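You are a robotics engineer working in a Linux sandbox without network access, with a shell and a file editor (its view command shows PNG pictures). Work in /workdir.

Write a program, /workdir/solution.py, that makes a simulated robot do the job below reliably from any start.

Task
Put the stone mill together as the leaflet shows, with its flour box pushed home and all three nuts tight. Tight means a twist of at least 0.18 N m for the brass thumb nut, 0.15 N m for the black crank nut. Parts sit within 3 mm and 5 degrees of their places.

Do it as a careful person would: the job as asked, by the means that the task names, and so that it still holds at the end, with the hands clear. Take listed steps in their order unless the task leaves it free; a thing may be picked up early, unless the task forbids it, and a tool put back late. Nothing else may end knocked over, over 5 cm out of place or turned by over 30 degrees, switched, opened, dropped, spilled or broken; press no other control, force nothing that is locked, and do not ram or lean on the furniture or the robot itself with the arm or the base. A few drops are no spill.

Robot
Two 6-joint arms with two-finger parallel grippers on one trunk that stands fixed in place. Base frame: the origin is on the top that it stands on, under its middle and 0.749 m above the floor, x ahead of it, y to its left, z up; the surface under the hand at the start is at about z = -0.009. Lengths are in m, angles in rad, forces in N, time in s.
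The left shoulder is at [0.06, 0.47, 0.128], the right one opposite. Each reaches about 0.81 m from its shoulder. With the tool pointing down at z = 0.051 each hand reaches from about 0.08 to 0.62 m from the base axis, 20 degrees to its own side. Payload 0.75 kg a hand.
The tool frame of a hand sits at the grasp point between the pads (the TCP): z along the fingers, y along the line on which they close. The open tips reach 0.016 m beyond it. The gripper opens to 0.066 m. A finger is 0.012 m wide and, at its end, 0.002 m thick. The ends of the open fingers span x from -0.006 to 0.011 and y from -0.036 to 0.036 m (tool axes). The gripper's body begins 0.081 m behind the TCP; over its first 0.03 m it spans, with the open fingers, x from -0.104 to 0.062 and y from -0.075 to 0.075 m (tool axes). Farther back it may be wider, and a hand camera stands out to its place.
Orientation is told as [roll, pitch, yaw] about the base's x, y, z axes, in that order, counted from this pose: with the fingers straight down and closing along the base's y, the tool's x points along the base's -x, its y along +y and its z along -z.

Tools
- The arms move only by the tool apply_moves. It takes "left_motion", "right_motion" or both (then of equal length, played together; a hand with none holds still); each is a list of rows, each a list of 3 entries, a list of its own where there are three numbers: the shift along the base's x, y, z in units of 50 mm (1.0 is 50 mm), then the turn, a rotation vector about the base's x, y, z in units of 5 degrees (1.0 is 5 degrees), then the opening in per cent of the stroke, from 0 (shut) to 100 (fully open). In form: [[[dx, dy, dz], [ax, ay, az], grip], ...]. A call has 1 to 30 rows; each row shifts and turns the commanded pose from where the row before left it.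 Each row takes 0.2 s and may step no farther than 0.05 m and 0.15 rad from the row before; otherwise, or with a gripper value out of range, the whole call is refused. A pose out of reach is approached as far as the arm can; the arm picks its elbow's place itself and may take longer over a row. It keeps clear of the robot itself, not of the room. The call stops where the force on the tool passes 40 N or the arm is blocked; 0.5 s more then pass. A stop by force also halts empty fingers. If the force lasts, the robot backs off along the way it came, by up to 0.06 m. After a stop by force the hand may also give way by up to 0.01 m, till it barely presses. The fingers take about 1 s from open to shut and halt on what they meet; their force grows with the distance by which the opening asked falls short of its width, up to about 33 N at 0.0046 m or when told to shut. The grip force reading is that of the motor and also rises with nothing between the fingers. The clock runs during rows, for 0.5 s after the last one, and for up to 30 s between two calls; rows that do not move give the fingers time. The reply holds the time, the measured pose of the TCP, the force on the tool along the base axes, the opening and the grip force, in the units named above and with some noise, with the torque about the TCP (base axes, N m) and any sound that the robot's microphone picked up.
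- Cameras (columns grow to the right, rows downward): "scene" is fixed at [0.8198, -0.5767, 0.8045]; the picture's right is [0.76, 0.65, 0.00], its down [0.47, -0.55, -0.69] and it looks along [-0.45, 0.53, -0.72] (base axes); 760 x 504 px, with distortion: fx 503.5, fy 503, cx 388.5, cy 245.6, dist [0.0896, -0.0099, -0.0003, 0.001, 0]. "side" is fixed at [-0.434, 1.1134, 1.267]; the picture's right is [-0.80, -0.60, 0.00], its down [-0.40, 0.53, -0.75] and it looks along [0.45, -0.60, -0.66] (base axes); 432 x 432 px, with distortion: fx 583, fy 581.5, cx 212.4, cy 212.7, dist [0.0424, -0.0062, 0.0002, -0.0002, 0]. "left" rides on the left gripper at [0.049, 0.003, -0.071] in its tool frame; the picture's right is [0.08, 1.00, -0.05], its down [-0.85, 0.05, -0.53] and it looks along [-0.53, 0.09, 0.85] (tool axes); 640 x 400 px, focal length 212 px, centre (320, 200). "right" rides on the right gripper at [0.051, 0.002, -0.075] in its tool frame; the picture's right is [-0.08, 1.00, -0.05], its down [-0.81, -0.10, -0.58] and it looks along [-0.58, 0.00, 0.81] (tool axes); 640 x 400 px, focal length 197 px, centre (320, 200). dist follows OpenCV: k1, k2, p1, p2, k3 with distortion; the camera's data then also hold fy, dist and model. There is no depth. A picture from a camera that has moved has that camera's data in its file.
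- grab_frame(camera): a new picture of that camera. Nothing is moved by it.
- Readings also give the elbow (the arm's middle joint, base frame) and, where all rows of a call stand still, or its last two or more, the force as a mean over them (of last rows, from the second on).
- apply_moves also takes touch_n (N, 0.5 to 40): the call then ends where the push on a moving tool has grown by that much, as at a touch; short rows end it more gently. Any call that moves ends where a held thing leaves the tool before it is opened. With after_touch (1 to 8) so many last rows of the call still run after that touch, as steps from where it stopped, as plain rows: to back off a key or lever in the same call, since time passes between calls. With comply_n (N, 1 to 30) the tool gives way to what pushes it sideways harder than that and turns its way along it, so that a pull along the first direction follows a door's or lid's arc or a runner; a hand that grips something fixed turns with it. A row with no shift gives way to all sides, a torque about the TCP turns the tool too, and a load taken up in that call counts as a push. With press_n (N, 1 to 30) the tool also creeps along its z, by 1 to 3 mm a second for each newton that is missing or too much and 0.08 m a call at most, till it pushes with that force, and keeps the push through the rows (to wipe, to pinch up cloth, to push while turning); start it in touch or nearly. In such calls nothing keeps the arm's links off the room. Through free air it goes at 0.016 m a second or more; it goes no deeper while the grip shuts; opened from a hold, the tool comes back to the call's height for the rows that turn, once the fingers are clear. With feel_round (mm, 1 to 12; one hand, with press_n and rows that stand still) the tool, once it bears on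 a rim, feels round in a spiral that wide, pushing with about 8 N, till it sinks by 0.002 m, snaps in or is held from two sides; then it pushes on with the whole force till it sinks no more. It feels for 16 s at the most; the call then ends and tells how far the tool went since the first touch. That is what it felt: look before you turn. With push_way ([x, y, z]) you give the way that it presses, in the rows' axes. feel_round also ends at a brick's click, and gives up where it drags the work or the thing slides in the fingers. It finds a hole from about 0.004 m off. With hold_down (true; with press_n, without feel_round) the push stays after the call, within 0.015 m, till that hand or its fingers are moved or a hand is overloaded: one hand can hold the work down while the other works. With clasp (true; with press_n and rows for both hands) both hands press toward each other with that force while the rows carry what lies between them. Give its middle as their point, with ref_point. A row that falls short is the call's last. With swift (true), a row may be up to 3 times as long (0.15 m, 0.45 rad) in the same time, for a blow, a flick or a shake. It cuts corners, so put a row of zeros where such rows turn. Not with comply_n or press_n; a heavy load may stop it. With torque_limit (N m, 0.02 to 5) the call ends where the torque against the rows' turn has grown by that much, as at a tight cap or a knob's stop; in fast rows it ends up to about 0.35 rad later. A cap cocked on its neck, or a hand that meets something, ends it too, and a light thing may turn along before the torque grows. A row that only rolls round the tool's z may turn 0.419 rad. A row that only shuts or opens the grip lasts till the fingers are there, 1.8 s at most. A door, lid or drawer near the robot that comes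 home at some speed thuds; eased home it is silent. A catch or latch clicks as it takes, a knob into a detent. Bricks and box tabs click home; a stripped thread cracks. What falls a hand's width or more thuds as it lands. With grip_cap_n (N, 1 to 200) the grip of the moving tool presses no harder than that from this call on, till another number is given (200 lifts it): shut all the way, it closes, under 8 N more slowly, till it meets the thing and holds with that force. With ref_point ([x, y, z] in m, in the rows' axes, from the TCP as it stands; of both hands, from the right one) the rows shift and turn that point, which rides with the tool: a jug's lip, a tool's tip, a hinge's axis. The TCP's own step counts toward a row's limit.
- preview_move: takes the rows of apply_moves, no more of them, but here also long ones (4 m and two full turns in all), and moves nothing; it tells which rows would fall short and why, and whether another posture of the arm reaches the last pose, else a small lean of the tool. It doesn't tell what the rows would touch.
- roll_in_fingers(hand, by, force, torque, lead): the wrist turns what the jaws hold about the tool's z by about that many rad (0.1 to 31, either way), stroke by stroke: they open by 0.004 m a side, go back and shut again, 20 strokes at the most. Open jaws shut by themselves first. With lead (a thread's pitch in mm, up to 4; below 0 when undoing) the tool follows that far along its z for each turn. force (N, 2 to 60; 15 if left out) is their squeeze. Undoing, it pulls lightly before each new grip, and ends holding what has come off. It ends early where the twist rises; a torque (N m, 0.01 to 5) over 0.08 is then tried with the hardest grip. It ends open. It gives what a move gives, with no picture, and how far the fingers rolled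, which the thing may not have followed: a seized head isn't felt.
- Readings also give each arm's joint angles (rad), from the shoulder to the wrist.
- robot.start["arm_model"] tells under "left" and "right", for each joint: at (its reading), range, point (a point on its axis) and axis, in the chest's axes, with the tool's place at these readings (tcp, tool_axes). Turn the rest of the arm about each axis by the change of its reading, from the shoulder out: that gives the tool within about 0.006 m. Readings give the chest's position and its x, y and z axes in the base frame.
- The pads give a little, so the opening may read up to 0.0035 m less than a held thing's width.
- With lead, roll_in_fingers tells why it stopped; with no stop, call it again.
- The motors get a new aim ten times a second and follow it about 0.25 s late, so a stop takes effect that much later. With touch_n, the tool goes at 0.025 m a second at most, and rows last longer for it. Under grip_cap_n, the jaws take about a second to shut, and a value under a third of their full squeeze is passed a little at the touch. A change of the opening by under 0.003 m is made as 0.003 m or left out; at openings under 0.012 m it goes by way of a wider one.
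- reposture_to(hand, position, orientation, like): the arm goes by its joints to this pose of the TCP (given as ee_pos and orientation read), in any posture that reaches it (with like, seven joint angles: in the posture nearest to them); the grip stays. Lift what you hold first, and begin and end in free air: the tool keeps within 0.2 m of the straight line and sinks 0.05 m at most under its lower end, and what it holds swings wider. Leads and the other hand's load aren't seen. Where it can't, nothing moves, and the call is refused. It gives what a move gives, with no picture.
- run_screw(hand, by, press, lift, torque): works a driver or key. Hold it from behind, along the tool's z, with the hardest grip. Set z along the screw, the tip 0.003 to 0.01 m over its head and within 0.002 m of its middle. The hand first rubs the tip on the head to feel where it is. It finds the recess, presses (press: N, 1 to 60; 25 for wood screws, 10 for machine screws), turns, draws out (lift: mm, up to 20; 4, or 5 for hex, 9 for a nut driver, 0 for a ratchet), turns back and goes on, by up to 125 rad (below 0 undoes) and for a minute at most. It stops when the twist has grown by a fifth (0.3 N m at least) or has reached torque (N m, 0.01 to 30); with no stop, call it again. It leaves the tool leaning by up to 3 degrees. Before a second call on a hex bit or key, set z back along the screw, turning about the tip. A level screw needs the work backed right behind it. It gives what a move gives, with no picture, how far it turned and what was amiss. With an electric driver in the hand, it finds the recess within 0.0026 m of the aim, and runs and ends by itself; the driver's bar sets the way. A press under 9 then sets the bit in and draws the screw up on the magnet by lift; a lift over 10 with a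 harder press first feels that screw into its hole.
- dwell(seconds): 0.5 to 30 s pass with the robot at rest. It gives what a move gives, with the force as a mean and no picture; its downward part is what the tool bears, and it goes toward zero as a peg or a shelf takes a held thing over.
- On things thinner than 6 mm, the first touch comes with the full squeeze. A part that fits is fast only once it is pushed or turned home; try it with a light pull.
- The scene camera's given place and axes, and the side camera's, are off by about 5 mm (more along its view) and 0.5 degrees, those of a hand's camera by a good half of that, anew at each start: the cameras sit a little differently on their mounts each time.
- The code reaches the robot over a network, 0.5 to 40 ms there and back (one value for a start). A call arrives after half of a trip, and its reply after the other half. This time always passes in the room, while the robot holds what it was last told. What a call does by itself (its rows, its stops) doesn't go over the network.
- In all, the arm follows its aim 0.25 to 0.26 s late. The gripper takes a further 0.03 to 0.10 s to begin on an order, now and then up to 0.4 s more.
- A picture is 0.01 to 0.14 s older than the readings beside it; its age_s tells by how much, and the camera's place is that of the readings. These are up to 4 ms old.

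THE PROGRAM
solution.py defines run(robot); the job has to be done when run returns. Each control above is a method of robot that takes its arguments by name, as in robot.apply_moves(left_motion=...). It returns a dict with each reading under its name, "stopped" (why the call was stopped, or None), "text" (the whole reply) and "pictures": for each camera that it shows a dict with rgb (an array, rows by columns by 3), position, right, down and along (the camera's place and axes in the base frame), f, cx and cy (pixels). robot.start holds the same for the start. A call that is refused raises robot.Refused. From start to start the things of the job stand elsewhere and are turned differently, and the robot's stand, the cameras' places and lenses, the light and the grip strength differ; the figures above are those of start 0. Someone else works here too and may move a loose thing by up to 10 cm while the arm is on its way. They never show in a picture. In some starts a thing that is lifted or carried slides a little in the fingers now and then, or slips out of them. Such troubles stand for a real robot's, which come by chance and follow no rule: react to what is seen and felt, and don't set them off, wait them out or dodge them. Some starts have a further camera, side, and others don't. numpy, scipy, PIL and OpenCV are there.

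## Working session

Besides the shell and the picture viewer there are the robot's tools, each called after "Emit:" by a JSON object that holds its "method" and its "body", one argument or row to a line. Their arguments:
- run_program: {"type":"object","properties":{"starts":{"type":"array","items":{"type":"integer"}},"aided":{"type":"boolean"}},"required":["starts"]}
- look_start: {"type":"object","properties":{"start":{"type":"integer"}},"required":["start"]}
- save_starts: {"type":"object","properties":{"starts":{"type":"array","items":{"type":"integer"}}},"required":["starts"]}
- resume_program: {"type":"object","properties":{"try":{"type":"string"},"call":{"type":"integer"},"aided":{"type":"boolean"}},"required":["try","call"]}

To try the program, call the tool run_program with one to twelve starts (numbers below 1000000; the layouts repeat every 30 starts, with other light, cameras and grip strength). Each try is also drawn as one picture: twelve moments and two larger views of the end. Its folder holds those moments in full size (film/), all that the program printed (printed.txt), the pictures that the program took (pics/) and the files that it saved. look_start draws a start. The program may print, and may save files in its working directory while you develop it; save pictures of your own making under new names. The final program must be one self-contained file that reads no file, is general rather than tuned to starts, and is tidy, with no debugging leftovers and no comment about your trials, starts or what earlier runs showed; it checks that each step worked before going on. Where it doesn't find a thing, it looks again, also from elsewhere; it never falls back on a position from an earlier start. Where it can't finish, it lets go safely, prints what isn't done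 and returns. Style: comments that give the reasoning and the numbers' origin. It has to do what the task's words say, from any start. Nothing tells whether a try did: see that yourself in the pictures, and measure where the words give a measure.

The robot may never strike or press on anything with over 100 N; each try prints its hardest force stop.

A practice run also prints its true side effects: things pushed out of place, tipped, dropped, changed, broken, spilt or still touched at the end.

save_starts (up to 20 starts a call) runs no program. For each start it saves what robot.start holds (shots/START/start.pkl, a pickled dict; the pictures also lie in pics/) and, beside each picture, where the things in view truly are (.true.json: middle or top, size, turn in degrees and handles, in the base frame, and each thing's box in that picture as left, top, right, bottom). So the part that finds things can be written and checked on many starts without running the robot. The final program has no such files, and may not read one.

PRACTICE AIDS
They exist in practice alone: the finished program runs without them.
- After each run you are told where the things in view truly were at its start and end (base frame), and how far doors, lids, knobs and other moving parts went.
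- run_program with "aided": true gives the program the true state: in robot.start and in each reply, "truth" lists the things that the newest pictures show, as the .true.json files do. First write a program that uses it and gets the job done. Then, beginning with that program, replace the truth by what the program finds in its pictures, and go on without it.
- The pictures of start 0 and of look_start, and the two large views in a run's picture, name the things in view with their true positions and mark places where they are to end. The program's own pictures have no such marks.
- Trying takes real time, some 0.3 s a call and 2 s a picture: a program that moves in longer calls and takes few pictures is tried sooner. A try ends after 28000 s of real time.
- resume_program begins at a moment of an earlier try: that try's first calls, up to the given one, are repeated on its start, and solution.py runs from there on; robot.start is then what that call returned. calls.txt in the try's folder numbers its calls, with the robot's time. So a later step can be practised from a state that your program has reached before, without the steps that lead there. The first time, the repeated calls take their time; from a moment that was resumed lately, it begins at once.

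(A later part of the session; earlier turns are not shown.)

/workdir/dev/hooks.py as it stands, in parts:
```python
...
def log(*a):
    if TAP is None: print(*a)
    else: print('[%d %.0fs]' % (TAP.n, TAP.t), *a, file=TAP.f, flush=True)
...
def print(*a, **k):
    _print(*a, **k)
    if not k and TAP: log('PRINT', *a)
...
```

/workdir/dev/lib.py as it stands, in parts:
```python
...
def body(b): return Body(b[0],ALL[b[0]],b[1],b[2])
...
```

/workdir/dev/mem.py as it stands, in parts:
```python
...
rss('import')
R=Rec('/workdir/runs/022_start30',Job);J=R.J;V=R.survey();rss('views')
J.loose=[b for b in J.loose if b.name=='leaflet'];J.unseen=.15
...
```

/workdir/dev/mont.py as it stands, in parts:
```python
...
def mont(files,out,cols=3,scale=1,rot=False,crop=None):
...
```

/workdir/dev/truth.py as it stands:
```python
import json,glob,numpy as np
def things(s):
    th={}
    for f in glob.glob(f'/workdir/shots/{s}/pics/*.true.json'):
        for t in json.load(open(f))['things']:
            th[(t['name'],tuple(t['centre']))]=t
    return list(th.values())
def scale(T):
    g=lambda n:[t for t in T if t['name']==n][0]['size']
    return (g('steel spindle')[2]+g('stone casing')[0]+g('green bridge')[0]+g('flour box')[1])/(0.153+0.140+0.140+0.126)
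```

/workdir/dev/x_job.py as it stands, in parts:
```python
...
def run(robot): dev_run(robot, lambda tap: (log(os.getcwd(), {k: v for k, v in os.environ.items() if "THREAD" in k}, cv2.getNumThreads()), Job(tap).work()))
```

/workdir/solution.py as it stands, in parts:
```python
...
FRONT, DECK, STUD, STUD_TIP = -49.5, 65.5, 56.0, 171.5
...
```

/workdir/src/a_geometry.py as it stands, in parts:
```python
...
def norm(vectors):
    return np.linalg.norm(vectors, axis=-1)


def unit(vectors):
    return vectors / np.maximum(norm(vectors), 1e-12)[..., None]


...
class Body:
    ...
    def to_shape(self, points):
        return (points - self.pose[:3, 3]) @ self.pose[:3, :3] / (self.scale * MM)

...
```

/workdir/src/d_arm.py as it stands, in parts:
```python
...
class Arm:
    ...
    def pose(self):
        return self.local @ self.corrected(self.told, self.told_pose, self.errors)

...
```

```bash
cd /workdir; awk '/REACH box/{p=1} /SKIP/{p=0} p' runs/023_start124/out.log | cut -c1-170 | head -70; ls runs/023_start124/ov | head -40
```

```text
[148 348s] REACH box left cost 1.7 tilt -10 w 13 [254.06 467.48  -1.45] -> [244.39 113.5    6.42]
[152 383s]   spot box sup 0.75 n 650 [-1.2  1.   0.1 -0.1  0.2  1.1] z 0.1 
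[153 384s]   settle 1 [ 0.6  0.1  1.5  0.1 -0.2 -0.1]
[154 384s]   spot box sup 0.75 n 606 [-0.3 -0.   0.4  0.   0.1 -0. ] z 0.5 
[155 385s]   settle 1 [ 0.6  0.6  0.5  0.2 -0.3  0.2]
[156 386s]   settle 1 [-0.8  0.7 -0.7  0.1  0.2  0.1]
[157 387s]   settle 1 [ 0.2  0.4 -0.6  0.2  0.1 -0.1]
[160 390s]   hold sup 0.75 n 392 [-0.7  0.7  0.  -0.4 -0.1 -0.4] w 12.8
[164 398s]   anchor None
[164 398s]   hold sup 0.72 n 388 [-0.1 -0.1 -0.   0.1 -0.1 -0. ] w 12.8
[166 399s]   anchor None
[166 399s]   hold sup 0.70 n 392 [ 0.   0.  -0.   0.1 -0.   0. ] w 12.8
[167 401s]   settle 1 [ 0.6 -0.2 -0.3  0.   0.   0.1]
[168 402s]     to [-136.5    8.2] err [ 1.6 -1.3  0.7 -0.1 -0.2  0.1] F [-5. 11.  1.]
[169 403s]     to [-127.5    8.2] err [ 0.7 -1.   0.1 -0.1  0.1  0. ] F [-6. 11. -0.]
[170 405s]     to [-109.5    8.2] err [ 0.1 -1.  -0.6 -0.2 -0.1 -0.1] F [-7. 11.  0.]
[171 406s]     to [-87.5   8.2] err [ 0.9 -1.2 -0.3 -0.1  0.1 -0.2] F [-6. 11. -1.]
[171 406s]  SLIDE True [-86.6  -1.2   8.   -0.1   0.1  -0.2]
[173 409s] REACH box left cost 2.0 tilt 10 w 18 [245.33 112.33   6.9 ] -> [284.26 114.93   6.42]
[179 417s]   spot box sup 0.68 n 524 [-2.7  0.1 -1.6  0.   0.3  0. ] z 6.8 
[180 418s]   settle 1 [-0.2 -0.3 -0.1  0.1 -0.   0.4]
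[181 418s]   spot box sup 0.60 n 438 [ 0.1  0.1 -0.5  0.  -0.   0. ] z 6.3 
[182 419s]   settle 1 [-0.4 -0.6  0.6  0.2  0.1  0. ]
[183 420s]   settle 1 [-0.3  0.5  1.5 -0.1 -0.2  0.3]
[184 421s]   settle 1 [-0.6 -0.1 -0.5  0.1  0.1 -0.1]
[186 422s]   anchor None
[186 422s]   hold sup 0.59 n 484 [ 2.5  0.1  1.1  0.1  3.7 -0.1] w 17.7
[187 424s]     to [-74.9   7.5] err [-13.7  -2.7  -2.4   0.    1.5  -0.2] F [-18.  16.   1.]
[187 424s]  SLIDE False [-88.   -2.1   5.2   0.1   1.5  -0.2]
[198 440s]   anchor [ 0.6  1.6 -0.5 -0.2 -0.5 -0. ]
[198 440s]   anchor [ 0.2  0.5  0.1  0.  -0.1 -0.2]
[198 440s]  SEEN box 2 0.64 [-86.   -0.4   6.5  -0.5  -2.1  -0.1] [([-65.9, 2.6, 7.1], -90, 2)]
[198 440s] REACH box left cost 2.0 tilt 10 w 18 [245.99 113.09   5.32] -> [284.26 114.93   6.42]
[203 450s]   spot box sup 0.79 n 453 [-0.2 -0.4 -0.1  0.1 -0.   0.2] z 6.7 
[204 452s]   settle 1 [ 0.3  1.  -0.7 -0.1 -0.   0. ]
[205 452s]   spot box sup 0.76 n 442 [ 0.1 -0.3  0.1  0.  -0.   0. ] z 6.8 
[207 454s]   settle 2 [ 0.6 -0.6  1.3 -0.3 -0.  -0.1]
[208 455s]   settle 1 [-0.1 -0.7  0.2 -0.2  0.1 -0. ]
[209 456s]   settle 1 [-0.2  0.  -0.2 -0.2  0.2 -0.2]
[211 457s]   anchor None
[211 457s]   hold sup 0.73 n 486 [ 0.2 -0.  -0.2  0.3  0.5 -0.1] w 17.7
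[212 459s]     to [-71.9   7.5] err [-16.1  -2.6  -3.6   0.1   1.2  -0.6] F [-19.  13.   4.]
[212 459s]  SLIDE False [-87.3  -1.9   4.1   0.2   1.2  -0.6]
[223 476s]   anchor [ 0.4  1.2 -0.5 -0.1 -0.6 -0.1]
[223 476s]   anchor [ 0.2  0.7  0.1  0.  -0.1 -0.3]
[223 476s]  SEEN box 2 0.64 [-85.4  -0.1   6.4  -0.6  -1.9  -0.3] [([-64.9, 2.5, 6.1], -90, 2)]
[223 476s] REACH box left cost 2.0 tilt 10 w 18 [246.59 113.48   5.23] -> [284.26 114.93   6.42]
[228 487s]   spot box sup 0.78 n 524 [-0.3 -0.6  0.1  0.1  0.2  0.2] z 6.8 
[229 488s]   settle 1 [ 1.2  0.3  0.1  0.  -0.1  0.3]
[230 488s]   spot box sup 0.77 n 522 [-0.1 -0.   0.2  0.   0.2 -0. ] z 7.0 
[231 490s]   settle 1 [-1.1  0.2 -0.7  0.1  0.2 -0. ]
[232 491s]   settle 1 [-0.6 -0.1  0.6 -0.2 -0.  -0.1]
[233 491s]   settle 1 [ 0.  -0.7 -0.7 -0.2 -0.1 -0.2]
[235 493s]   anchor None
[235 493s]   hold sup 0.72 n 485 [ 0.2 -0.   0.1  0.2  0.7 -0.2] w 17.7
[236 495s]     to [-70.4   7.5] err [-16.4  -3.3  -3.2   0.2   1.2  -0.3] F [-18.  13.   3.]
[236 495s]  SLIDE False [-86.1  -2.6   4.5   0.3   1.2  -0.3]
[247 511s]   anchor [ 0.5  1.8 -0.3 -0.2 -0.5 -0.1]
[247 511s]   anchor [-0.   0.4 -0.2 -0.  -0.1 -0.2]
[247 511s]  SEEN box 2 0.63 [-84.6   0.    6.3  -0.1  -1.5  -0.2] [([-64.0, 2.5, 6.1], -90, 2)]
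[247 511s] REACH box left cost 2.0 tilt 10 w 18 [247.46 113.66   5.2 ] -> [284.26 114.93   6.42]
[252 522s]   spot box sup 0.77 n 523 [-0.7 -0.6  0.4  0.   0.2  0.3] z 7.0 
[253 524s]   settle 1 [ 1.5  0.8 -0.7  0.2 -0.2  0.2]
[254 524s]   spot box sup 0.75 n 522 [-0.2  0.1 -0.4 -0.   0.2 -0.1] z 6.7 
[255 525s]   settle 1 [-0.5 -0.4  0.3  0.1  0.1  0.1]
[256 526s]   settle 1 [ 0.   0.5  0.2  0.1  0.2 -0.2]
[257 527s]   settle 1 [ 0.6  0.  -0.8  0.1 -0.   0. ]
[259 528s]   anchor None
[259 528s]   hold sup 0.73 n 486 [ 0.3  0.4 -0.  -0.3  0.2  0.2] w 17.7
[260 530s]     to [-68.4   7.5] err [-17.2  -3.1  -2.2   0.1   1.3  -0.6] F [-20.  14.   2.]
0152spot.jpg
0154spot.jpg
0160hold.jpg
0164hold.jpg
0166hold.jpg
0179spot.jpg
0181spot.jpg
0186hold.jpg
0194seen.jpg
0198seen.jpg
0203spot.jpg
0205spot.jpg
0211hold.jpg
0219seen.jpg
0223seen.jpg
0228spot.jpg
0230spot.jpg
0235hold.jpg
0243seen.jpg
0247seen.jpg
0252spot.jpg
0254spot.jpg
0259hold.jpg
0267seen.jpg
0271seen.jpg
0278spot.jpg
0280spot.jpg
0286hold.jpg
0289hold.jpg
0328spot.jpg
0330spot.jpg
0336hold.jpg
0339hold.jpg
0381spot.jpg
0383spot.jpg
0389hold.jpg
0393hold.jpg
0428spot.jpg
0430spot.jpg
0436hold.jpg
```

```bash
cd /workdir; cat dev/mont.py; sed -n 1,145p dev/lib.py | grep -E "^def |^class " ; grep -n -A12 "def logged_view" dev/lib.py; ls runs | tr '\n' ' '
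```

```text
import sys
from PIL import Image,ImageDraw
def mont(files,out,cols=3,scale=1,rot=False,crop=None):
    ims=[Image.open(f).convert('RGB') if isinstance(f,str) else Image.fromarray(f) for f in files]
    if crop: ims=[i.crop(crop) for i in ims]
    if rot: ims=[i.rotate(180) for i in ims]
    ims=[i.resize((int(i.width*scale),int(i.height*scale)),Image.LANCZOS) for i in ims]
    w=max(i.width for i in ims);h=max(i.height for i in ims)
    W=Image.new('RGB',(w*cols,h*((len(ims)+cols-1)//cols)))
    d=ImageDraw.Draw(W)
    for k,i in enumerate(ims):
        W.paste(i,((k%cols)*w,(k//cols)*h))
        d.text(((k%cols)*w+3,(k//cols)*h+3),files[k].split('/')[-1] if isinstance(files[k],str) else str(k),fill=(0,255,255))
    W.save(out)
if __name__=='__main__':
    import argparse
    a=argparse.ArgumentParser();a.add_argument('files',nargs='+');a.add_argument('-o',default='/workdir/view/a.png');a.add_argument('-c',type=int,default=3);a.add_argument('-s',type=float,default=1);a.add_argument('-r',action='store_true');a.add_argument('-k',type=int,nargs=4)
    a=a.parse_args();mont(a.files,a.o,a.c,a.s,a.r,a.k)
def overlay(view,bodies,others=(),k=3,crop=None,rot=True,pad=12,size=None):
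def rpose(r,h): return make_pose(Rotation.from_euler('xyz',r[h+'_orientation']).as_matrix()@R0,r[h+'_ee_pos'])
def coarse(v,b,reach=40,rolls=(-4,-2,0,2,4),zooms=(0.94,0.97,1,1.03,1.06)):
def fitdims(fn,D,free,obs,spreads=(3,2,1.5,1,1),sig=3.0,verbose=True):
def fingers0(w=66,m=1.5):
def tips0(w=66):
def mount0(pic,r,h):
def load_pic(run,n,cam):
class Fake:
def set_arm(a,q,w=0.066):
def true_bodies(T,sc):
def layout(cls,s):
def body(b): return Body(b[0],ALL[b[0]],b[1],b[2])
def logged_view(r,v): return View(load_pic(r,v['n'],v['side']),v['pose'],[Body('g',gripper_shape(round(v['opening']*1000)),v['tool'])])
class Up(pickle.Unpickler):
class Rec:
128:def logged_view(r,v): return View(load_pic(r,v['n'],v['side']),v['pose'],[Body('g',gripper_shape(round(v['opening']*1000)),v['tool'])])
129-class Up(pickle.Unpickler):
130-    def persistent_load(s,k): return None if k=='tap' else {**globals(),**SHAPES}[k]
131-class Rec:
132-    """a recorded survey run"""
133-    def __init__(s,r,cls=None):
134-        s.r=r;s.views,_=pickle.load(open(r+'/log.pkl','rb'));s.extra=pickle.load(open(r+'/extra.pkl','rb'));s.n=int(r.split('start')[1])
135-        cls=cls or Surveyor;J=s.J=cls.__new__(cls);J.__dict__.update(Up(open(sorted(glob.glob(r+'/state_*.pkl'),key=lambda f:int(f.split('_')[-1][:-4]))[0],'rb')).load())
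136-        s.truth=true_bodies(s.extra['truth'],J.scale)
137-    def view(s,v,pose=None):
138-        V=logged_view(s.r,v);V.n=v['n']
139-        if pose is not None: V.blockers[0].pose=pose@inverse(V.pose)@V.blockers[0].pose;V.pose=pose
140-        o=s.J.arms[v['side']=='left'];sh,el,t=o.frames(v['other'][0])
003_start2 004_start2 005_start0 006_start0 006_start4 006_start7 007_start0 009_start0 010_start6 011_start12 011_start4 011_start6 012_start2 012_start9 013_start2 013_start9 014_start9 015_start9 016_start9 017_start9 018_start15 018_start2 018_start5 018_start9 019_start9 020_start9 021_start2 022_start30 022_start31 022_start33 022_start37 022_start38 022_start40 022_start41 022_start47 022_start48 022_start50 022_start56 022_start58 023_start120 023_start122 023_start123 023_start124 023_start128 023_start129 023_start132 023_start137 023_start140 023_start143 023_start144 023_start146 
```

```bash
cd /workdir; r=runs/023_start124; ls $r/pics | grep -E "^0?(166|186|194|198|211)_" ; python dev/mont.py $r/pics/*166_left.png $r/pics/*186_left.png $r/pics/*194_left.png $r/pics/*198_left.png -c 2 -s 1.5 -r; for s in 30 31 33 37 38 40 41 47 48 50 56 58; do echo "== $s"; grep -E "SLIDE|SEEN box|PUSH" runs/022_start$s/out.log | head -4 | cut -c1-140; done
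```

```text
194_left.json
194_left.png
== 30
== 31
== 33
== 37
== 38
== 40
== 41
== 47
== 48
== 50
== 56
== 58Traceback (most recent call last):
  File "/workdir/dev/mont.py", line 18, in <module>
    a=a.parse_args();mont(a.files,a.o,a.c,a.s,a.r,a.k)
                     ~~~~^^^^^^^^^^^^^^^^^^^^^^^^^^^^^
  File "/workdir/dev/mont.py", line 4, in mont
    ims=[Image.open(f).convert('RGB') if isinstance(f,str) else Image.fromarray(f) for f in files]
         ~~~~~~~~~~^^^
    fp = builtins.open(filename, "rb")
FileNotFoundError: [Errno 2] No such file or directory: 'runs/023_start124/pics/*166_left.png'
```

View /workdir/view/a.png

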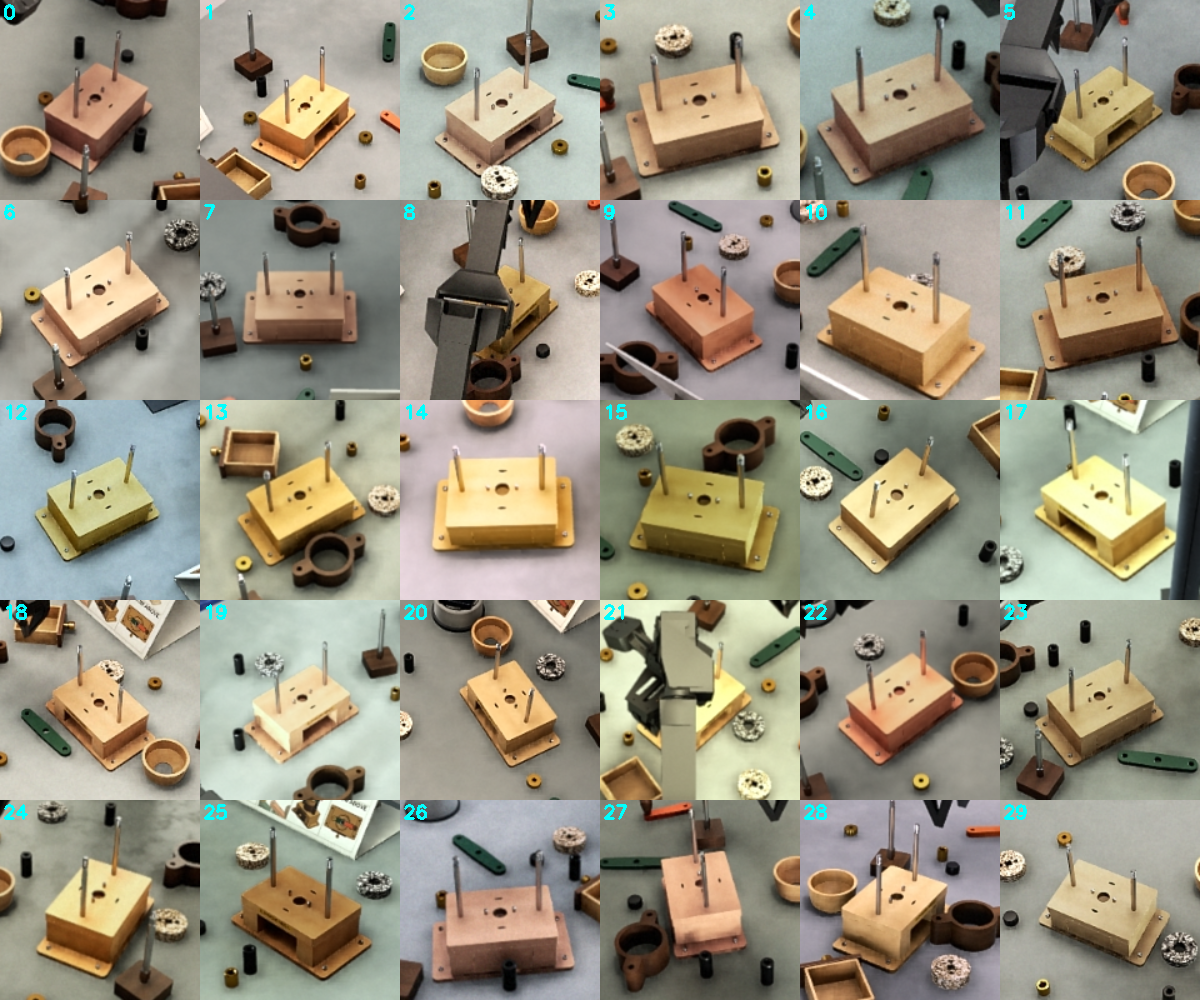

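```bash
cd /workdir; grep -n -A8 "def load_pic" dev/lib.py; r=runs/023_start124; ls $r/pics | wc -l; ls $r/pics | head -20 | tr '\n' ' '; ls $r; sed -n 160,190p $r/calls.txt | cut -c1-150;  python dev/mont.py $r/ov/0166hold.jpg $r/ov/0186hold.jpg $r/ov/0194seen.jpg $r/ov/0198seen.jpg $r/ov/0211hold.jpg $r/ov/0219seen.jpg -c 3
```

```text
98:def load_pic(run,n,cam):
99-    calls=[int(l.split()[0]) for l in open(f'{run}/calls.txt') if 'grab' in l]
100-    fs=sorted([x for x in glob.glob(f'{run}/pics/*.png') if '/000_' not in x],key=lambda x:int(x.split('/')[-1].split('_')[0]))
101-    f=fs[calls.index(n)-len(calls)];assert cam in f.split('/')[-1],(f,cam)
102-    p=json.load(open(f[:-3]+'json'));p['rgb']=np.array(Image.open(f).convert('RGB'));return p
103-class Fake:
104-    def __init__(s,n): s.start=pickle.load(open(f'/workdir/shots/{n%30}/start.pkl','rb'))
105-def set_arm(a,q,w=0.066):
106-    a.told=np.array(q,float);a.told_pose=a.forward(a.told);a.opening=w
502
000_left.json 000_left.png 000_right.json 000_right.png 000_scene.json 000_scene.png 000_side.json 000_side.png 003_left.json 003_left.png 007_left.json 007_left.png 011_left.json 011_left.png 014_right.json 014_right.png 018_right.json 018_right.png 022_right.json 022_right.png calls.txt
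film
film.png
log.pkl
out.log
ov
pics
printed.txt
solution.py
state_1009.pkl
state_1120.pkl
state_1158.pkl
state_148.pkl
state_450.pkl
state_485.pkl
state_537.pkl
state_569.pkl
state_675.pkl
state_717.pkl
state_745.pkl
state_789.pkl
state_822.pkl
state_885.pkl
texts.log
160 389.9 s grab_frame
161 395.0 s apply_moves
162 395.7 s reposture_to
163 397.7 s apply_moves
164 397.7 s grab_frame
165 399.4 s apply_moves
166 399.4 s grab_frame
167 401.1 s apply_moves
168 402.1 s apply_moves
169 403.2 s apply_moves
170 404.7 s apply_moves
171 406.5 s apply_moves
172 407.6 s apply_moves
173 408.9 s apply_moves
174 410.3 s apply_moves
175 411.4 s apply_moves
176 415.1 s apply_moves
177 415.8 s reposture_to
178 416.7 s apply_moves
179 416.7 s grab_frame
180 418.1 s apply_moves
181 418.2 s grab_frame
182 419.2 s apply_moves
183 420.3 s apply_moves
184 421.2 s apply_moves
185 422.5 s apply_moves
186 422.6 s grab_frame
187 424.3 s apply_moves
188 425.4 s apply_moves
189 426.7 s apply_moves
190 427.5 s apply_moves
```

View /workdir/view/a.png

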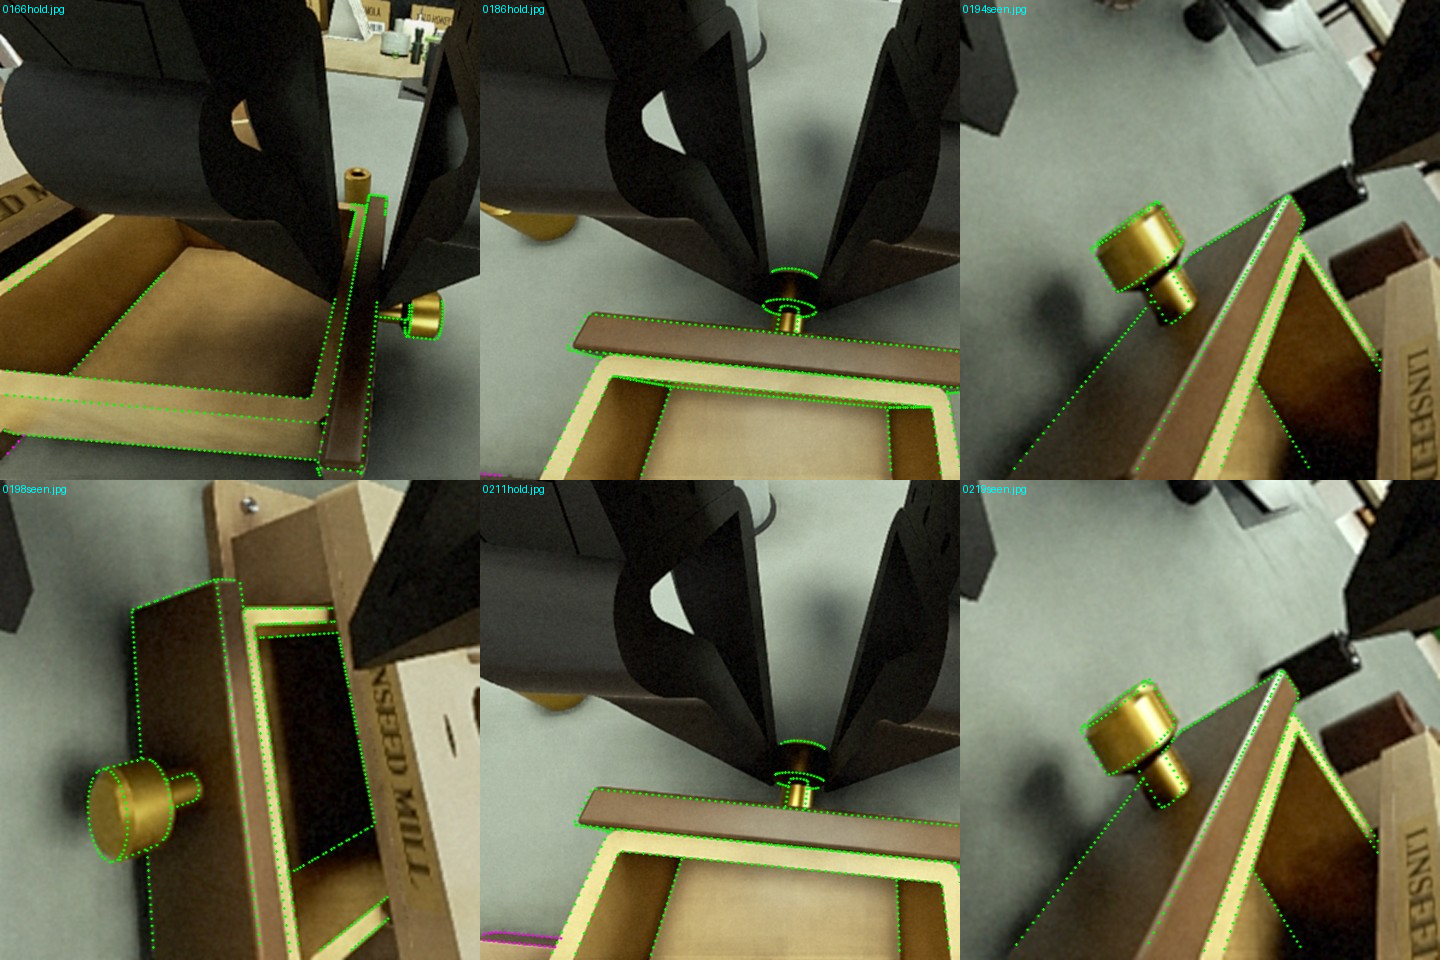

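```bash
cd /workdir; for s in 120 123 128 132 146 ; do echo "== $s"; grep -E "SEEN box" runs/023_start$s/out.log | cut -c1-120; done; grep -l "SLIDE" runs/*/out.log | tr '\n' ' '; for s in 122 132 140 144; do echo "== $s"; awk '/REACH box/{p=1} /go in/{p=0; exit} p' runs/023_start$s/out.log | grep -E "anchor|hold| to |SLIDE" | cut -c1-120 | head -32; done
```

```text
== 120
[287 615s]  SEEN box 2 0.63 [-87.5  -1.4   6.9  -0.9  -1.3   0.5] [([-61.0, 0.6, 6.7], -89, 2)]
[312 652s]  SEEN box 2 0.63 [-87.   -1.9   6.5  -0.8  -1.4   1. ] [([-60.0, 0.5, 6.7], -88, 2)]
[337 691s]  SEEN box 2 0.64 [-86.3  -2.    6.   -0.4  -1.9   1.3] [([-60.0, 0.5, 6.7], -88, 2)]
[362 729s]  SEEN box 2 0.64 [-86.1  -2.    5.8  -0.3  -2.1   1.4] [([-60.0, 0.5, 5.7], -88, 2)]
== 123
[255 531s]  SEEN box 2 0.62 [-85.5   2.    6.3   0.1  -2.5  -1.5] [([-59.2, 1.5, 6.8], -92, 2)]
[279 562s]  SEEN box 2 0.60 [-84.5   1.8   7.9  -0.   -1.4  -1.2] [([-58.2, 1.5, 8.9], -92, 1)]
[303 592s]  SEEN box 2 0.61 [-83.7   1.8   8.5  -0.1  -0.8  -1.8] [([-57.1, 1.4, 11.1], -92, 0)]
[327 625s]  SEEN box 2 0.60 [-82.3   2.3   8.4  -0.2  -1.4  -1.8] [([-55.0, 1.2, 10.0], -92, 1)]
== 128
[544 1010s]  SEEN box 2 0.65 [-86.5  -1.1   5.6  -0.1  -3.3   0.8] [([-59.7, -4.7, 6.0], -90, 2)]
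[567 1045s]  SEEN box 2 0.65 [-85.6  -0.    6.1  -0.1  -2.8  -0. ] [([-58.7, -4.8, 7.1], -91, 2)]
[590 1078s]  SEEN box 2 0.62 [-85.3  -0.7   6.   -0.2  -1.5   0.5] [([-57.6, -4.9, 7.1], -91, 2)]
[617 1114s]  SEEN box 2 0.63 [-83.   -0.    6.3  -0.3  -1.9  -0.3] [([-55.4, -4.0, 7.1], -92, 2)]
== 132
[276 530s]  SEEN box 2 0.54 [-85.1  -0.6   6.3  -0.1  -2.4   0.1] [([-62.1, 1.3, 6.1], -89, 2)]
[300 563s]  SEEN box 2 0.57 [-80.7  -0.2   7.3  -0.4  -2.   -0.6] [([-57.1, 2.0, 8.1], -90, 1)]
[325 601s]  SEEN box 2 0.57 [-79.   -0.3   8.3  -0.1  -1.7  -0.4] [([-55.1, 1.9, 9.1], -90, 1)]
[351 635s]  SEEN box 2 0.57 [-74.5  -1.    7.7  -0.1  -1.6  -0.1] [([-50.1, 1.6, 8.1], -90, 1)]
== 146
[230 475s]  SEEN box 2 0.59 [-85.6  -0.6   6.3  -0.3  -2.    0.5] [([-53.5, -3.2, 6.8], -89, 2)]
[255 507s]  SEEN box 2 0.59 [-84.7  -0.7   6.5  -0.4  -1.7   0.5] [([-52.6, -3.2, 6.8], -89, 2)]
[282 541s]  SEEN box 2 0.55 [-82.4   0.1   6.3  -0.4  -3.3  -0.5] [([-51.6, -2.3, 6.8], -90, 2)]
[306 572s]  SEEN box 2 0.62 [-75.2  -1.1   7.9   0.2  -0.7   0.7] [([-42.8, -3.4, 8.7], -89, 1)]
runs/023_start120/out.log runs/023_start122/out.log runs/023_start123/out.log runs/023_start124/out.log runs/023_start128/out.log runs/023_start129/out.log runs/023_start132/out.log runs/023_start140/out.log runs/023_start144/out.log runs/023_start146/out.log == 122
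[225 496s]   hold sup 0.56 n 480 [-1.4  0.6  0.1 -0.4 -0.2 -0.1] w 11.7
[229 506s]   anchor [-0.   1.7 -0.8 -0.2 -0.   0. ]
[229 506s]   hold sup 0.64 n 478 [ 0.2  0.2  0.3 -0.1  0.2  0.1] w 11.7
[231 508s]   anchor [0.6 0.1 0.3 0.  0.1 0. ]
[231 508s]   hold sup 0.62 n 480 [-0.1 -0.1 -0.1  0.1 -0.1 -0. ] w 11.7
[235 512s]     to [-136.5    8.2] err [-4.9 -2.4  1.7 -0.2  0.2 -0.4] F [-9. 22. -1.]
[235 512s]  SLIDE False [-141.7   -2.4   10.    -0.2    0.2   -0.4]
[236 512s]   anchor [ 0.1 -0.3 -0.1  0.   0.1 -0. ]
[236 512s]   hold sup 0.65 n 479 [-0.2  0.2  0.4 -0.2 -0.3  0.2] w 11.7
[238 514s]   anchor [ 0.2 -0.3  0.1 -0.1  0.1  0. ]
[238 514s]   hold sup 0.63 n 478 [-0.   0.  -0.2 -0.  -0.   0.2] w 11.7
[241 517s]     to [-136.5    8.2] err [-1.2  0.7 -0.9  0.1  0.   0. ] F [-6. 19. -1.]
[242 518s]     to [-127.5    8.2] err [ 0.1  0.6 -0.8  0.1 -0.2  0.2] F [-7. 23. -2.]
[243 520s]     to [-109.5    8.2] err [-17.2  -2.    1.1   0.4   1.2  -0.1] F [-15.  28.   1.]
[243 520s]  SLIDE False [-127.4   -1.8    9.3    0.4    1.2   -0.1]
[244 520s]   anchor [ 0.  -0.2 -0.2 -0.1 -0.   0. ]
[244 520s]   hold sup 0.62 n 406 [ 0.1 -0.1  0.2 -0.1  0.  -1. ] w 11.7
[246 522s]   anchor [-0.4 -0.5  0.1 -0.1 -0.2  0. ]
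[246 522s]   hold sup 0.62 n 397 [-0.7 -0.7  0.7  1.9 -0.7  1.8] w 11.7
[252 530s]     to [-136.5    8.2] err [ 6.4  1.7  0.7  0.2 -0.8 -0.5] F [-0. 21. -1.]
[253 531s]     to [-127.5    8.2] err [-2.8  1.   0.7  0.3  0.1 -0.6] F [-7. 23. -2.]
[254 532s]     to [-109.5    8.2] err [-20.1  -2.8   1.4   0.4   1.5  -0.8] F [-15.  28.   1.]
[254 532s]  SLIDE False [-130.3   -2.5    9.6    0.4    1.5   -0.8]
[255 532s]   anchor [-0.   0.8 -0.4  0.1 -0.1 -0. ]
[255 532s]   hold sup 0.65 n 413 [-0.2  0.5  0.2 -1.4 -1.  -1.2] w 11.7
[257 534s]   anchor [-0.2 -0.5  0.4 -0.   0.   0. ]
[257 534s]   hold sup 0.67 n 447 [-0.7 -0.8  0.9  1.9 -0.9  1.5] w 11.7
[263 542s]     to [-136.5    8.2] err [ 4.5  2.1  0.2  0.5 -0.5 -0.2] F [-1. 24. -3.]
[264 543s]     to [-127.5    8.2] err [-4.7 -0.1  0.6  0.1  0.5 -0.6] F [-9. 25. -1.]
[264 543s]  SLIDE False [-132.3    0.     8.8    0.1    0.5   -0.6]
== 132
[176 399s]   hold sup 0.68 n 517 [-1.2 -0.4  0.7  0.5 -0.   0.6] w 12.3
[180 410s]   anchor [ 0.4 -0.8 -0.2  0.1 -0.  -0.1]
[180 410s]   hold sup 0.70 n 519 [ 0.   0.   0.2  0.   0.  -0. ] w 12.3
[182 412s]   anchor None
[182 412s]   hold sup 0.69 n 518 [ 0.  -0.  -0.   0.  -0.  -0.1] w 12.3
[186 416s]     to [-136.5    8.2] err [-5.3 -1.5  0.  -0.3  0.7  0. ] F [ -7. -14.   2.]
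[186 416s]  SLIDE False [-141.9   -1.2    8.2   -0.3    0.7    0. ]
[187 416s]   anchor None
[187 416s]   hold sup 0.68 n 518 [-0.   0.  -0.   0.1 -0.   0.1] w 12.3
[189 418s]   anchor None
[189 418s]   hold sup 0.69 n 519 [ 0.  -0.1 -0.   0.2 -0.1 -0.1] w 12.3
[193 422s]     to [-136.5    8.2] err [-1.3 -1.3 -0.5  0.  -0.1 -0. ] F [ -7. -20.  -1.]
[194 423s]     to [-127.5    8.2] err [-0.4 -0.8  0.5 -0.1 -0.2 -0.2] F [ -8. -20.  -2.]
[195 425s]     to [-109.5    8.2] err [-3.9 -0.8  0.4 -0.3  0.5  0.2] F [-11. -24.   0.]
[195 425s]  SLIDE False [-113.4   -0.5    8.6   -0.2    0.5    0.2]
[196 425s]   anchor [ 0.5  0.3 -0.3  0.  -0.  -0. ]
[196 425s]   hold sup 0.60 n 439 [-0.1  0.1  0.1 -0.2  0.   0.2] w 12.3
[198 427s]   anchor None
[198 427s]   hold sup 0.69 n 569 [-0.4  0.8  0.6 -2.6 -0.6 -1.8] w 12.6
[204 432s]     to [-136.5    8.2] err [-6.9  1.5  2.   0.3  0.1  0.7] F [ -9. -22.  -1.]
[204 432s]  SLIDE False [-143.2    1.9   10.2    0.3    0.1    0.7]
[205 432s]   anchor [-0.2  0.2  0.2 -0.   0.1 -0. ]
[205 432s]   hold sup 0.69 n 529 [-0.  -0.2 -0.3  1.1 -0.   1. ] w 12.3
[207 434s]   anchor [ 0.8 -1.1 -0.3  0.1 -0.2 -0.1]
[207 434s]   hold sup 0.69 n 531 [ 0.  -0.1  0.   0.1  0.   0. ] w 12.3
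[209 436s]     to [-136.5    8.2] err [-4.   1.5 -1.   0.   0.3  0.3] F [ -9. -22.  -2.]
[209 436s]  SLIDE False [-140.4    1.7    7.2    0.     0.3    0.3]
== 140
[180 413s]   hold sup 0.82 n 449 [ 1.6 -0.7  1.3  0.7  0.2 -0.4] w 11.5
[185 425s]   anchor [-0.1  0.   0.2  0.   0.   0.1]
[185 425s]   hold sup 0.89 n 448 [-0.1 -0.1  0.4  0.  -0.1  0.1] w 11.3
[187 427s]   anchor [-0.1  0.  -0.3  0.   0.1 -0.1]
[187 427s]   hold sup 0.90 n 448 [-0.  -0.   0.1 -0.   0.   0. ] w 11.3
[192 432s]     to [-136.5    8.2] err [ 4.  -2.2 -0.6 -0.2 -0.  -0.6] F [ -6. -18.   0.]
[192 432s]  SLIDE False [-141.1   -1.3    7.6    0.1    0.2   -0.6]
[193 432s]   anchor [ 0.2  0.1 -0.1  0.1 -0.   0. ]
[193 432s]   hold sup 0.88 n 448 [ 0.   0.1  0.1 -0.2  0.   0.1] w 11.3
[195 433s]   anchor [-0.2 -0.   0.  -0.  -0.  -0.1]
[195 433s]   hold sup 0.88 n 447 [ 0.  -0.  -0.   0.   0.   0.1] w 11.3
[197 436s]     to [-136.5    8.2] err [-0.2 -0.3  0.8  0.   0.  -0.3] F [ -6. -18.  -1.]
[198 437s]     to [-127.5    8.2] err [-0.1  0.1  0.6 -0.  -0.1 -0.2] F [ -6. -18.  -0.]
[199 439s]     to [-109.5    8.2] err [ 0.3  0.   0.   0.1 -0.1 -0.3] F [ -6. -19.  -0.]
[200 440s]     to [-87.5   8.2] err [ 6.1 -5.   0.4 -0.5 -0.3 -0.6] F [ -5. -27.   2.]
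[200 440s]  SLIDE False [-95.9  -0.8   8.6   0.2   0.6  -0.6]
[201 440s]   anchor [ 0.1 -0.  -0.  -0.   0.1  0.1]
[201 440s]   hold sup 0.87 n 258 [-0.1 -0.1  0.1  0.5  0.  -0.3] w 11.3
[203 443s]   anchor [-1.3  0.4 -0.3 -0.  -0.1  0. ]
[203 443s]   hold sup 0.86 n 472 [ 0.4  0.7  0.3 -2.   0.2  1.1] w 11.5
[207 447s]     to [-136.5    8.2] err [ 3.9 -1.5  0.6 -0.1 -0.3 -0.5] F [ -5. -18.   0.]
[207 447s]  SLIDE False [-140.5   -1.8    8.8   -0.1    0.2   -0.5]
[208 447s]   anchor [ 1.3 -0.3  0.5  0.   0.  -0.1]
[208 447s]   hold sup 0.81 n 455 [-0.   0.   0.   0.1 -0.1 -0.3] w 11.3
[210 448s]   anchor [-0.5 -0.2 -0.3  0.1 -0.  -0.1]
[210 448s]   hold sup 0.87 n 454 [ 0.1 -0.1 -0.1  0.2  0.2 -0. ] w 11.3
[212 451s]     to [-136.5    8.2] err [ 4.  -2.3  1.  -0.2 -0.1 -0.5] F [ -6. -19.  -1.]
[212 451s]  SLIDE False [-141.3   -1.3    9.2    0.     0.2   -0.5]
== 144
[236 491s]   hold sup 0.70 n 535 [-2.   1.5  0.6 -2.3  0.1 -0.7] w 11.9
[240 501s]   anchor [ 0.1  1.2 -0.5 -0.1 -0.2 -0.1]
[240 501s]   hold sup 0.72 n 539 [ 0.1 -0.2  0.   0.8  0.   0.4] w 11.5
[242 503s]   anchor [ 0.2 -0.   0.2 -0.1  0.1 -0.1]
[242 503s]   hold sup 0.72 n 537 [-0.  -0.   0.   0.1 -0.   0. ] w 11.5
[247 508s]     to [-136.5    8.2] err [-0.9  0.4 -1.3 -0.   0.1 -0.1] F [-9. 24. -1.]
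[248 510s]     to [-127.5    8.2] err [-2.2  0.5 -0.3 -0.1  0.1 -0.2] F [-10.  22.  -1.]
[249 511s]     to [-109.5    8.2] err [-1.8  0.9 -0.9 -0.   0.2 -0.1] F [-11.  23.  -2.]
[250 513s]     to [-87.5   8.2] err [-16.1  -1.8   1.1   0.2   1.2  -0.2] F [-19.  29.   2.]
[250 513s]  SLIDE False [-104.4    0.2    9.3    0.3    1.2   -0.2]
[251 513s]   anchor [ 0.  -0.4  0.1  0.1 -0.1  0.2]
[251 513s]   hold sup 0.67 n 359 [-0.1 -0.3  0.3  0.4 -0.2 -0.3] w 11.5
[254 516s]   anchor [ 0.1  0.1 -0.   0.1 -0.   0.1]
[254 516s]   hold sup 0.67 n 390 [-0.6 -0.5 -0.1  1.4 -1.   1.5] w 11.5
[265 536s]     to [-136.5    8.2] err [26.5  6.7  0.8  0.4 -2.1  0.4] F [ 6. 19. -4.]
[266 538s]     to [-127.5    8.2] err [17.   5.5  0.7  0.5 -1.5  0.2] F [ 2. 22. -3.]
[267 538s]     to [-109.5    8.2] err [-1.1  2.5  0.8  0.5  0.1 -0.5] F [-12.  27.   0.]
[268 540s]     to [-87.5   8.2] err [-22.   -2.9   1.    0.7   1.8  -1.3] F [-17.  21.   4.]
[268 540s]  SLIDE False [-110.6   -0.3    9.3    0.9    1.7   -1.3]
[269 540s]   anchor [-0.3  0.5 -0.1 -0.2  0.  -0.2]
[269 540s]   hold sup 0.65 n 409 [-1.2  0.9  1.3 -2.  -1.6 -1.3] w 11.5
[272 544s]   anchor [ 0.4 -0.3  0.   0.1  0.   0.1]
[272 544s]   hold sup 0.66 n 401 [-0.4 -0.9 -0.   2.  -0.7  1.4] w 11.5
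[287 566s]     to [-136.5    8.2] err [19.9  6.5 -0.4  0.8 -1.7  0. ] F [10.  9. -0.]
[288 567s]     to [-127.5    8.2] err [10.9  2.8 -0.6  0.4 -1.2  0.3] F [ 0. 18.  1.]
[289 568s]     to [-109.5    8.2] err [-7.1  0.7 -0.5  0.6  0.5 -0.7] F [-13.  27.  -1.]
[289 568s]  SLIDE False [-116.8    1.6    7.6    0.6    0.4   -0.7]
[290 568s]   anchor [-0.3 -0.2  0.2 -0.   0.1 -0. ]
[290 568s]   hold sup 0.65 n 383 [-1.7  0.6  0.4 -1.1 -1.7 -0.1] w 11.5
[293 571s]   anchor [ 0.1  0.1 -0.1 -0.  -0.  -0.1]
[293 571s]   hold sup 0.69 n 377 [-0.5 -0.7  0.3  1.3 -0.6  0.5] w 11.5
[304 588s]     to [-136.5    8.2] err [16.5  6.2  1.4  0.5 -1.7 -0.3] F [ 7.  9. -1.]
```

```bash
cd /workdir; cat > dev/pics.py <<'E'
# usage: pics.py run n[:x0,y0,x1,y1] ... ; montage of the raw pictures of these calls
import sys,glob,json,numpy as np,cv2
sys.path.insert(0,'/workdir/dev')
from mont import mont
from PIL import Image
def path(run,n):
    calls=[int(l.split()[0]) for l in open(f'{run}/calls.txt') if 'grab' in l]
    fs=sorted([x for x in glob.glob(f'{run}/pics/*.png') if '/000_' not in x],key=lambda x:int(x.split('/')[-1].split('_')[0]))
    return fs[calls.index(n)-len(calls)]
if __name__=='__main__':
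    ims=[];run=None;W=760;cols=2
    for a in sys.argv[1:]:
        if 'start' in a: run='/workdir/runs/'+a.split('/')[-1];continue
        if a[0]=='w': W=int(a[1:]);continue
        if a[0]=='c': cols=int(a[1:]);continue
        n,*c=a.split(':');im=np.array(Image.open(path(run,int(n))).convert('RGB'))
        if im.shape[1]==640: im=im[::-1,::-1]
        if c: x0,y0,x1,y1=map(int,c[0].split(','));im=im[y0:y1,x0:x1]
        k=W/im.shape[1];im=cv2.resize(im,None,fx=k,fy=k,interpolation=cv2.INTER_CUBIC)
        im=(255*(im/255)**0.7).astype(np.uint8);cv2.putText(im,run[-3:]+':'+n,(20,14),0,.45,(0,255,255));ims.append(im)
    mont(ims,'/workdir/view/a.png',cols)
E
python dev/pics.py 023_start122 231 244 246 023_start144 251 023_start140 201 208
```

```text
(no output)
```

View /workdir/view/a.png

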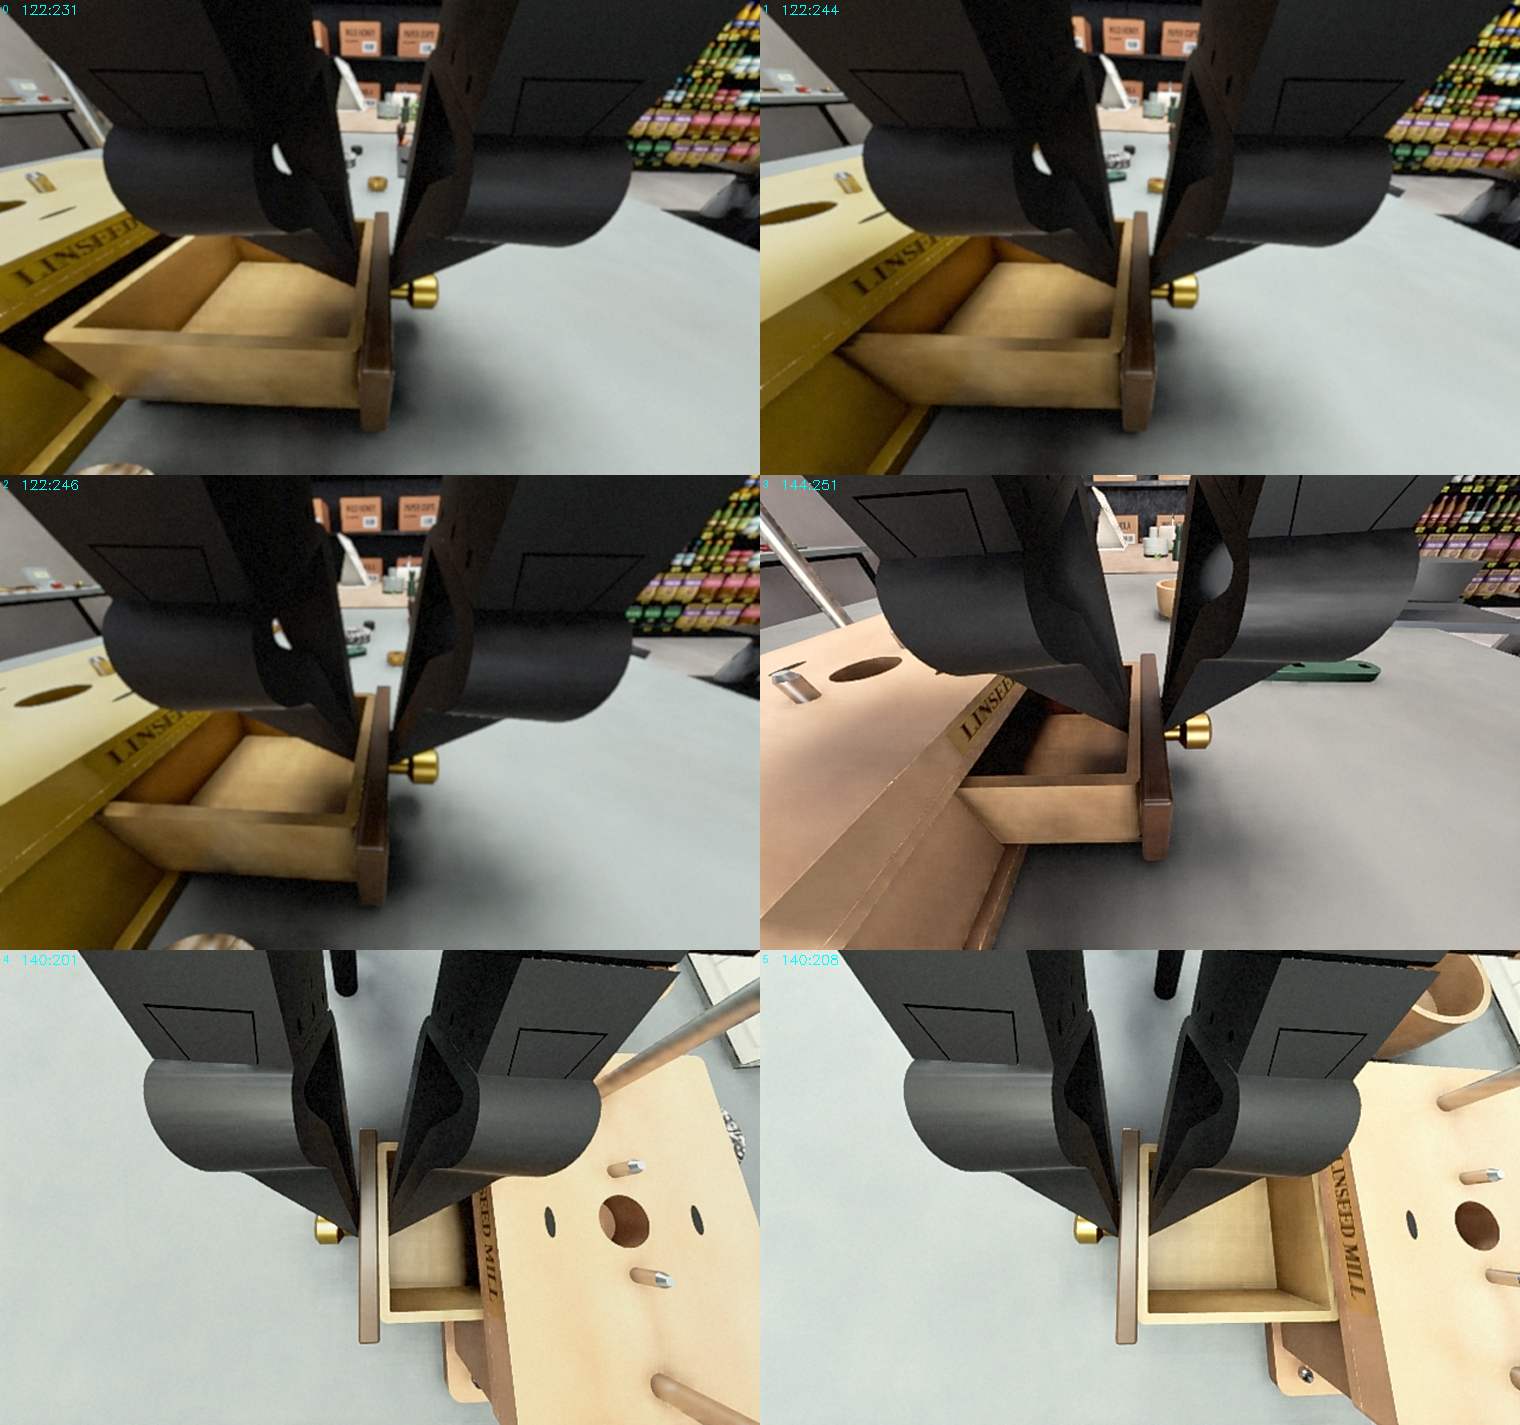

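```bash
cd /workdir; head -12 dev/lib.py; cat > /tmp/q.py <<'E'
import sys; sys.path.insert(0,'/workdir/dev')
from lib import *
out=[]
for r in glob.glob('/workdir/runs/023_*'):
    V,_=pickle.load(open(r+'/log.pkl','rb'))
    if not V[-1]['mill']: continue
    b=body(V[-1]['mill'][0])
    for v in V:
        e=b.to_shape(v['pose'][:3,3])-[FRONT,0,25]
        d=b.pose[:3,:3].T@v['pose'][:3,2]
        if e[0]<-30 and -unit(e)@d>.75 and not any(v['held'].values()) and (v['n']<170 or r[-3:] in('137','129')): out.append((round(-unit(e)[0]/norm(e)*1000,2),r[-3:],v['n'],e.round()))
for o in sorted(out,key=lambda o:-o[0])[:14]: print(o)
E
python /tmp/q.py
```

```text
import glob,sys,pickle,time
sys.path.insert(0,'/workdir/dev')
for _f in sorted(glob.glob('/workdir/src/*.py')): exec(compile(open(_f).read(),_f,'exec'))
from mont import mont
import truth
np.set_printoptions(precision=2,suppress=True,linewidth=220)
def overlay(view,bodies,others=(),k=3,crop=None,rot=True,pad=12,size=None):
    P=[view.project(view.edges(b,[*others,*[o for o in bodies if o is not b]])[0]) for b in bodies]
    if crop=='auto':
        A=np.vstack(P)
        if len(A)==0: A=np.array([[0,0],view.size])
        c=(A.min(0)+A.max(0))/2;h=min((A.max(0)-A.min(0)).max()/2+pad,199)
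(np.float64(3.63), '146', 156, array([-207.,  -51.,  108.]))
(np.float64(3.18), '137', 380, array([-222., -121.,   76.]))
(np.float64(3.12), '122', 150, array([-155.,  105.,  121.]))
(np.float64(3.01), '137', 378, array([-222., -121.,   99.]))
(np.float64(2.14), '120', 40, array([-219.,   74.,  221.]))
(np.float64(2.03), '137', 427, array([-70., -48., 165.]))
(np.float64(1.95), '123', 100, array([-159.,   15.,  237.]))
(np.float64(1.91), '120', 106, array([-141.,  -43.,  229.]))
(np.float64(1.83), '144', 104, array([-142.,   73.,  229.]))
(np.float64(1.71), '122', 49, array([-213.,  -48.,  277.]))
(np.float64(1.71), '132', 99, array([-127.,  -89.,  224.]))
(np.float64(1.68), '124', 99, array([-128.,  -96.,  225.]))
(np.float64(1.61), '132', 77, array([-174., -110.,  257.]))
(np.float64(1.58), '146', 144, array([-384.,   75.,  299.]))
```

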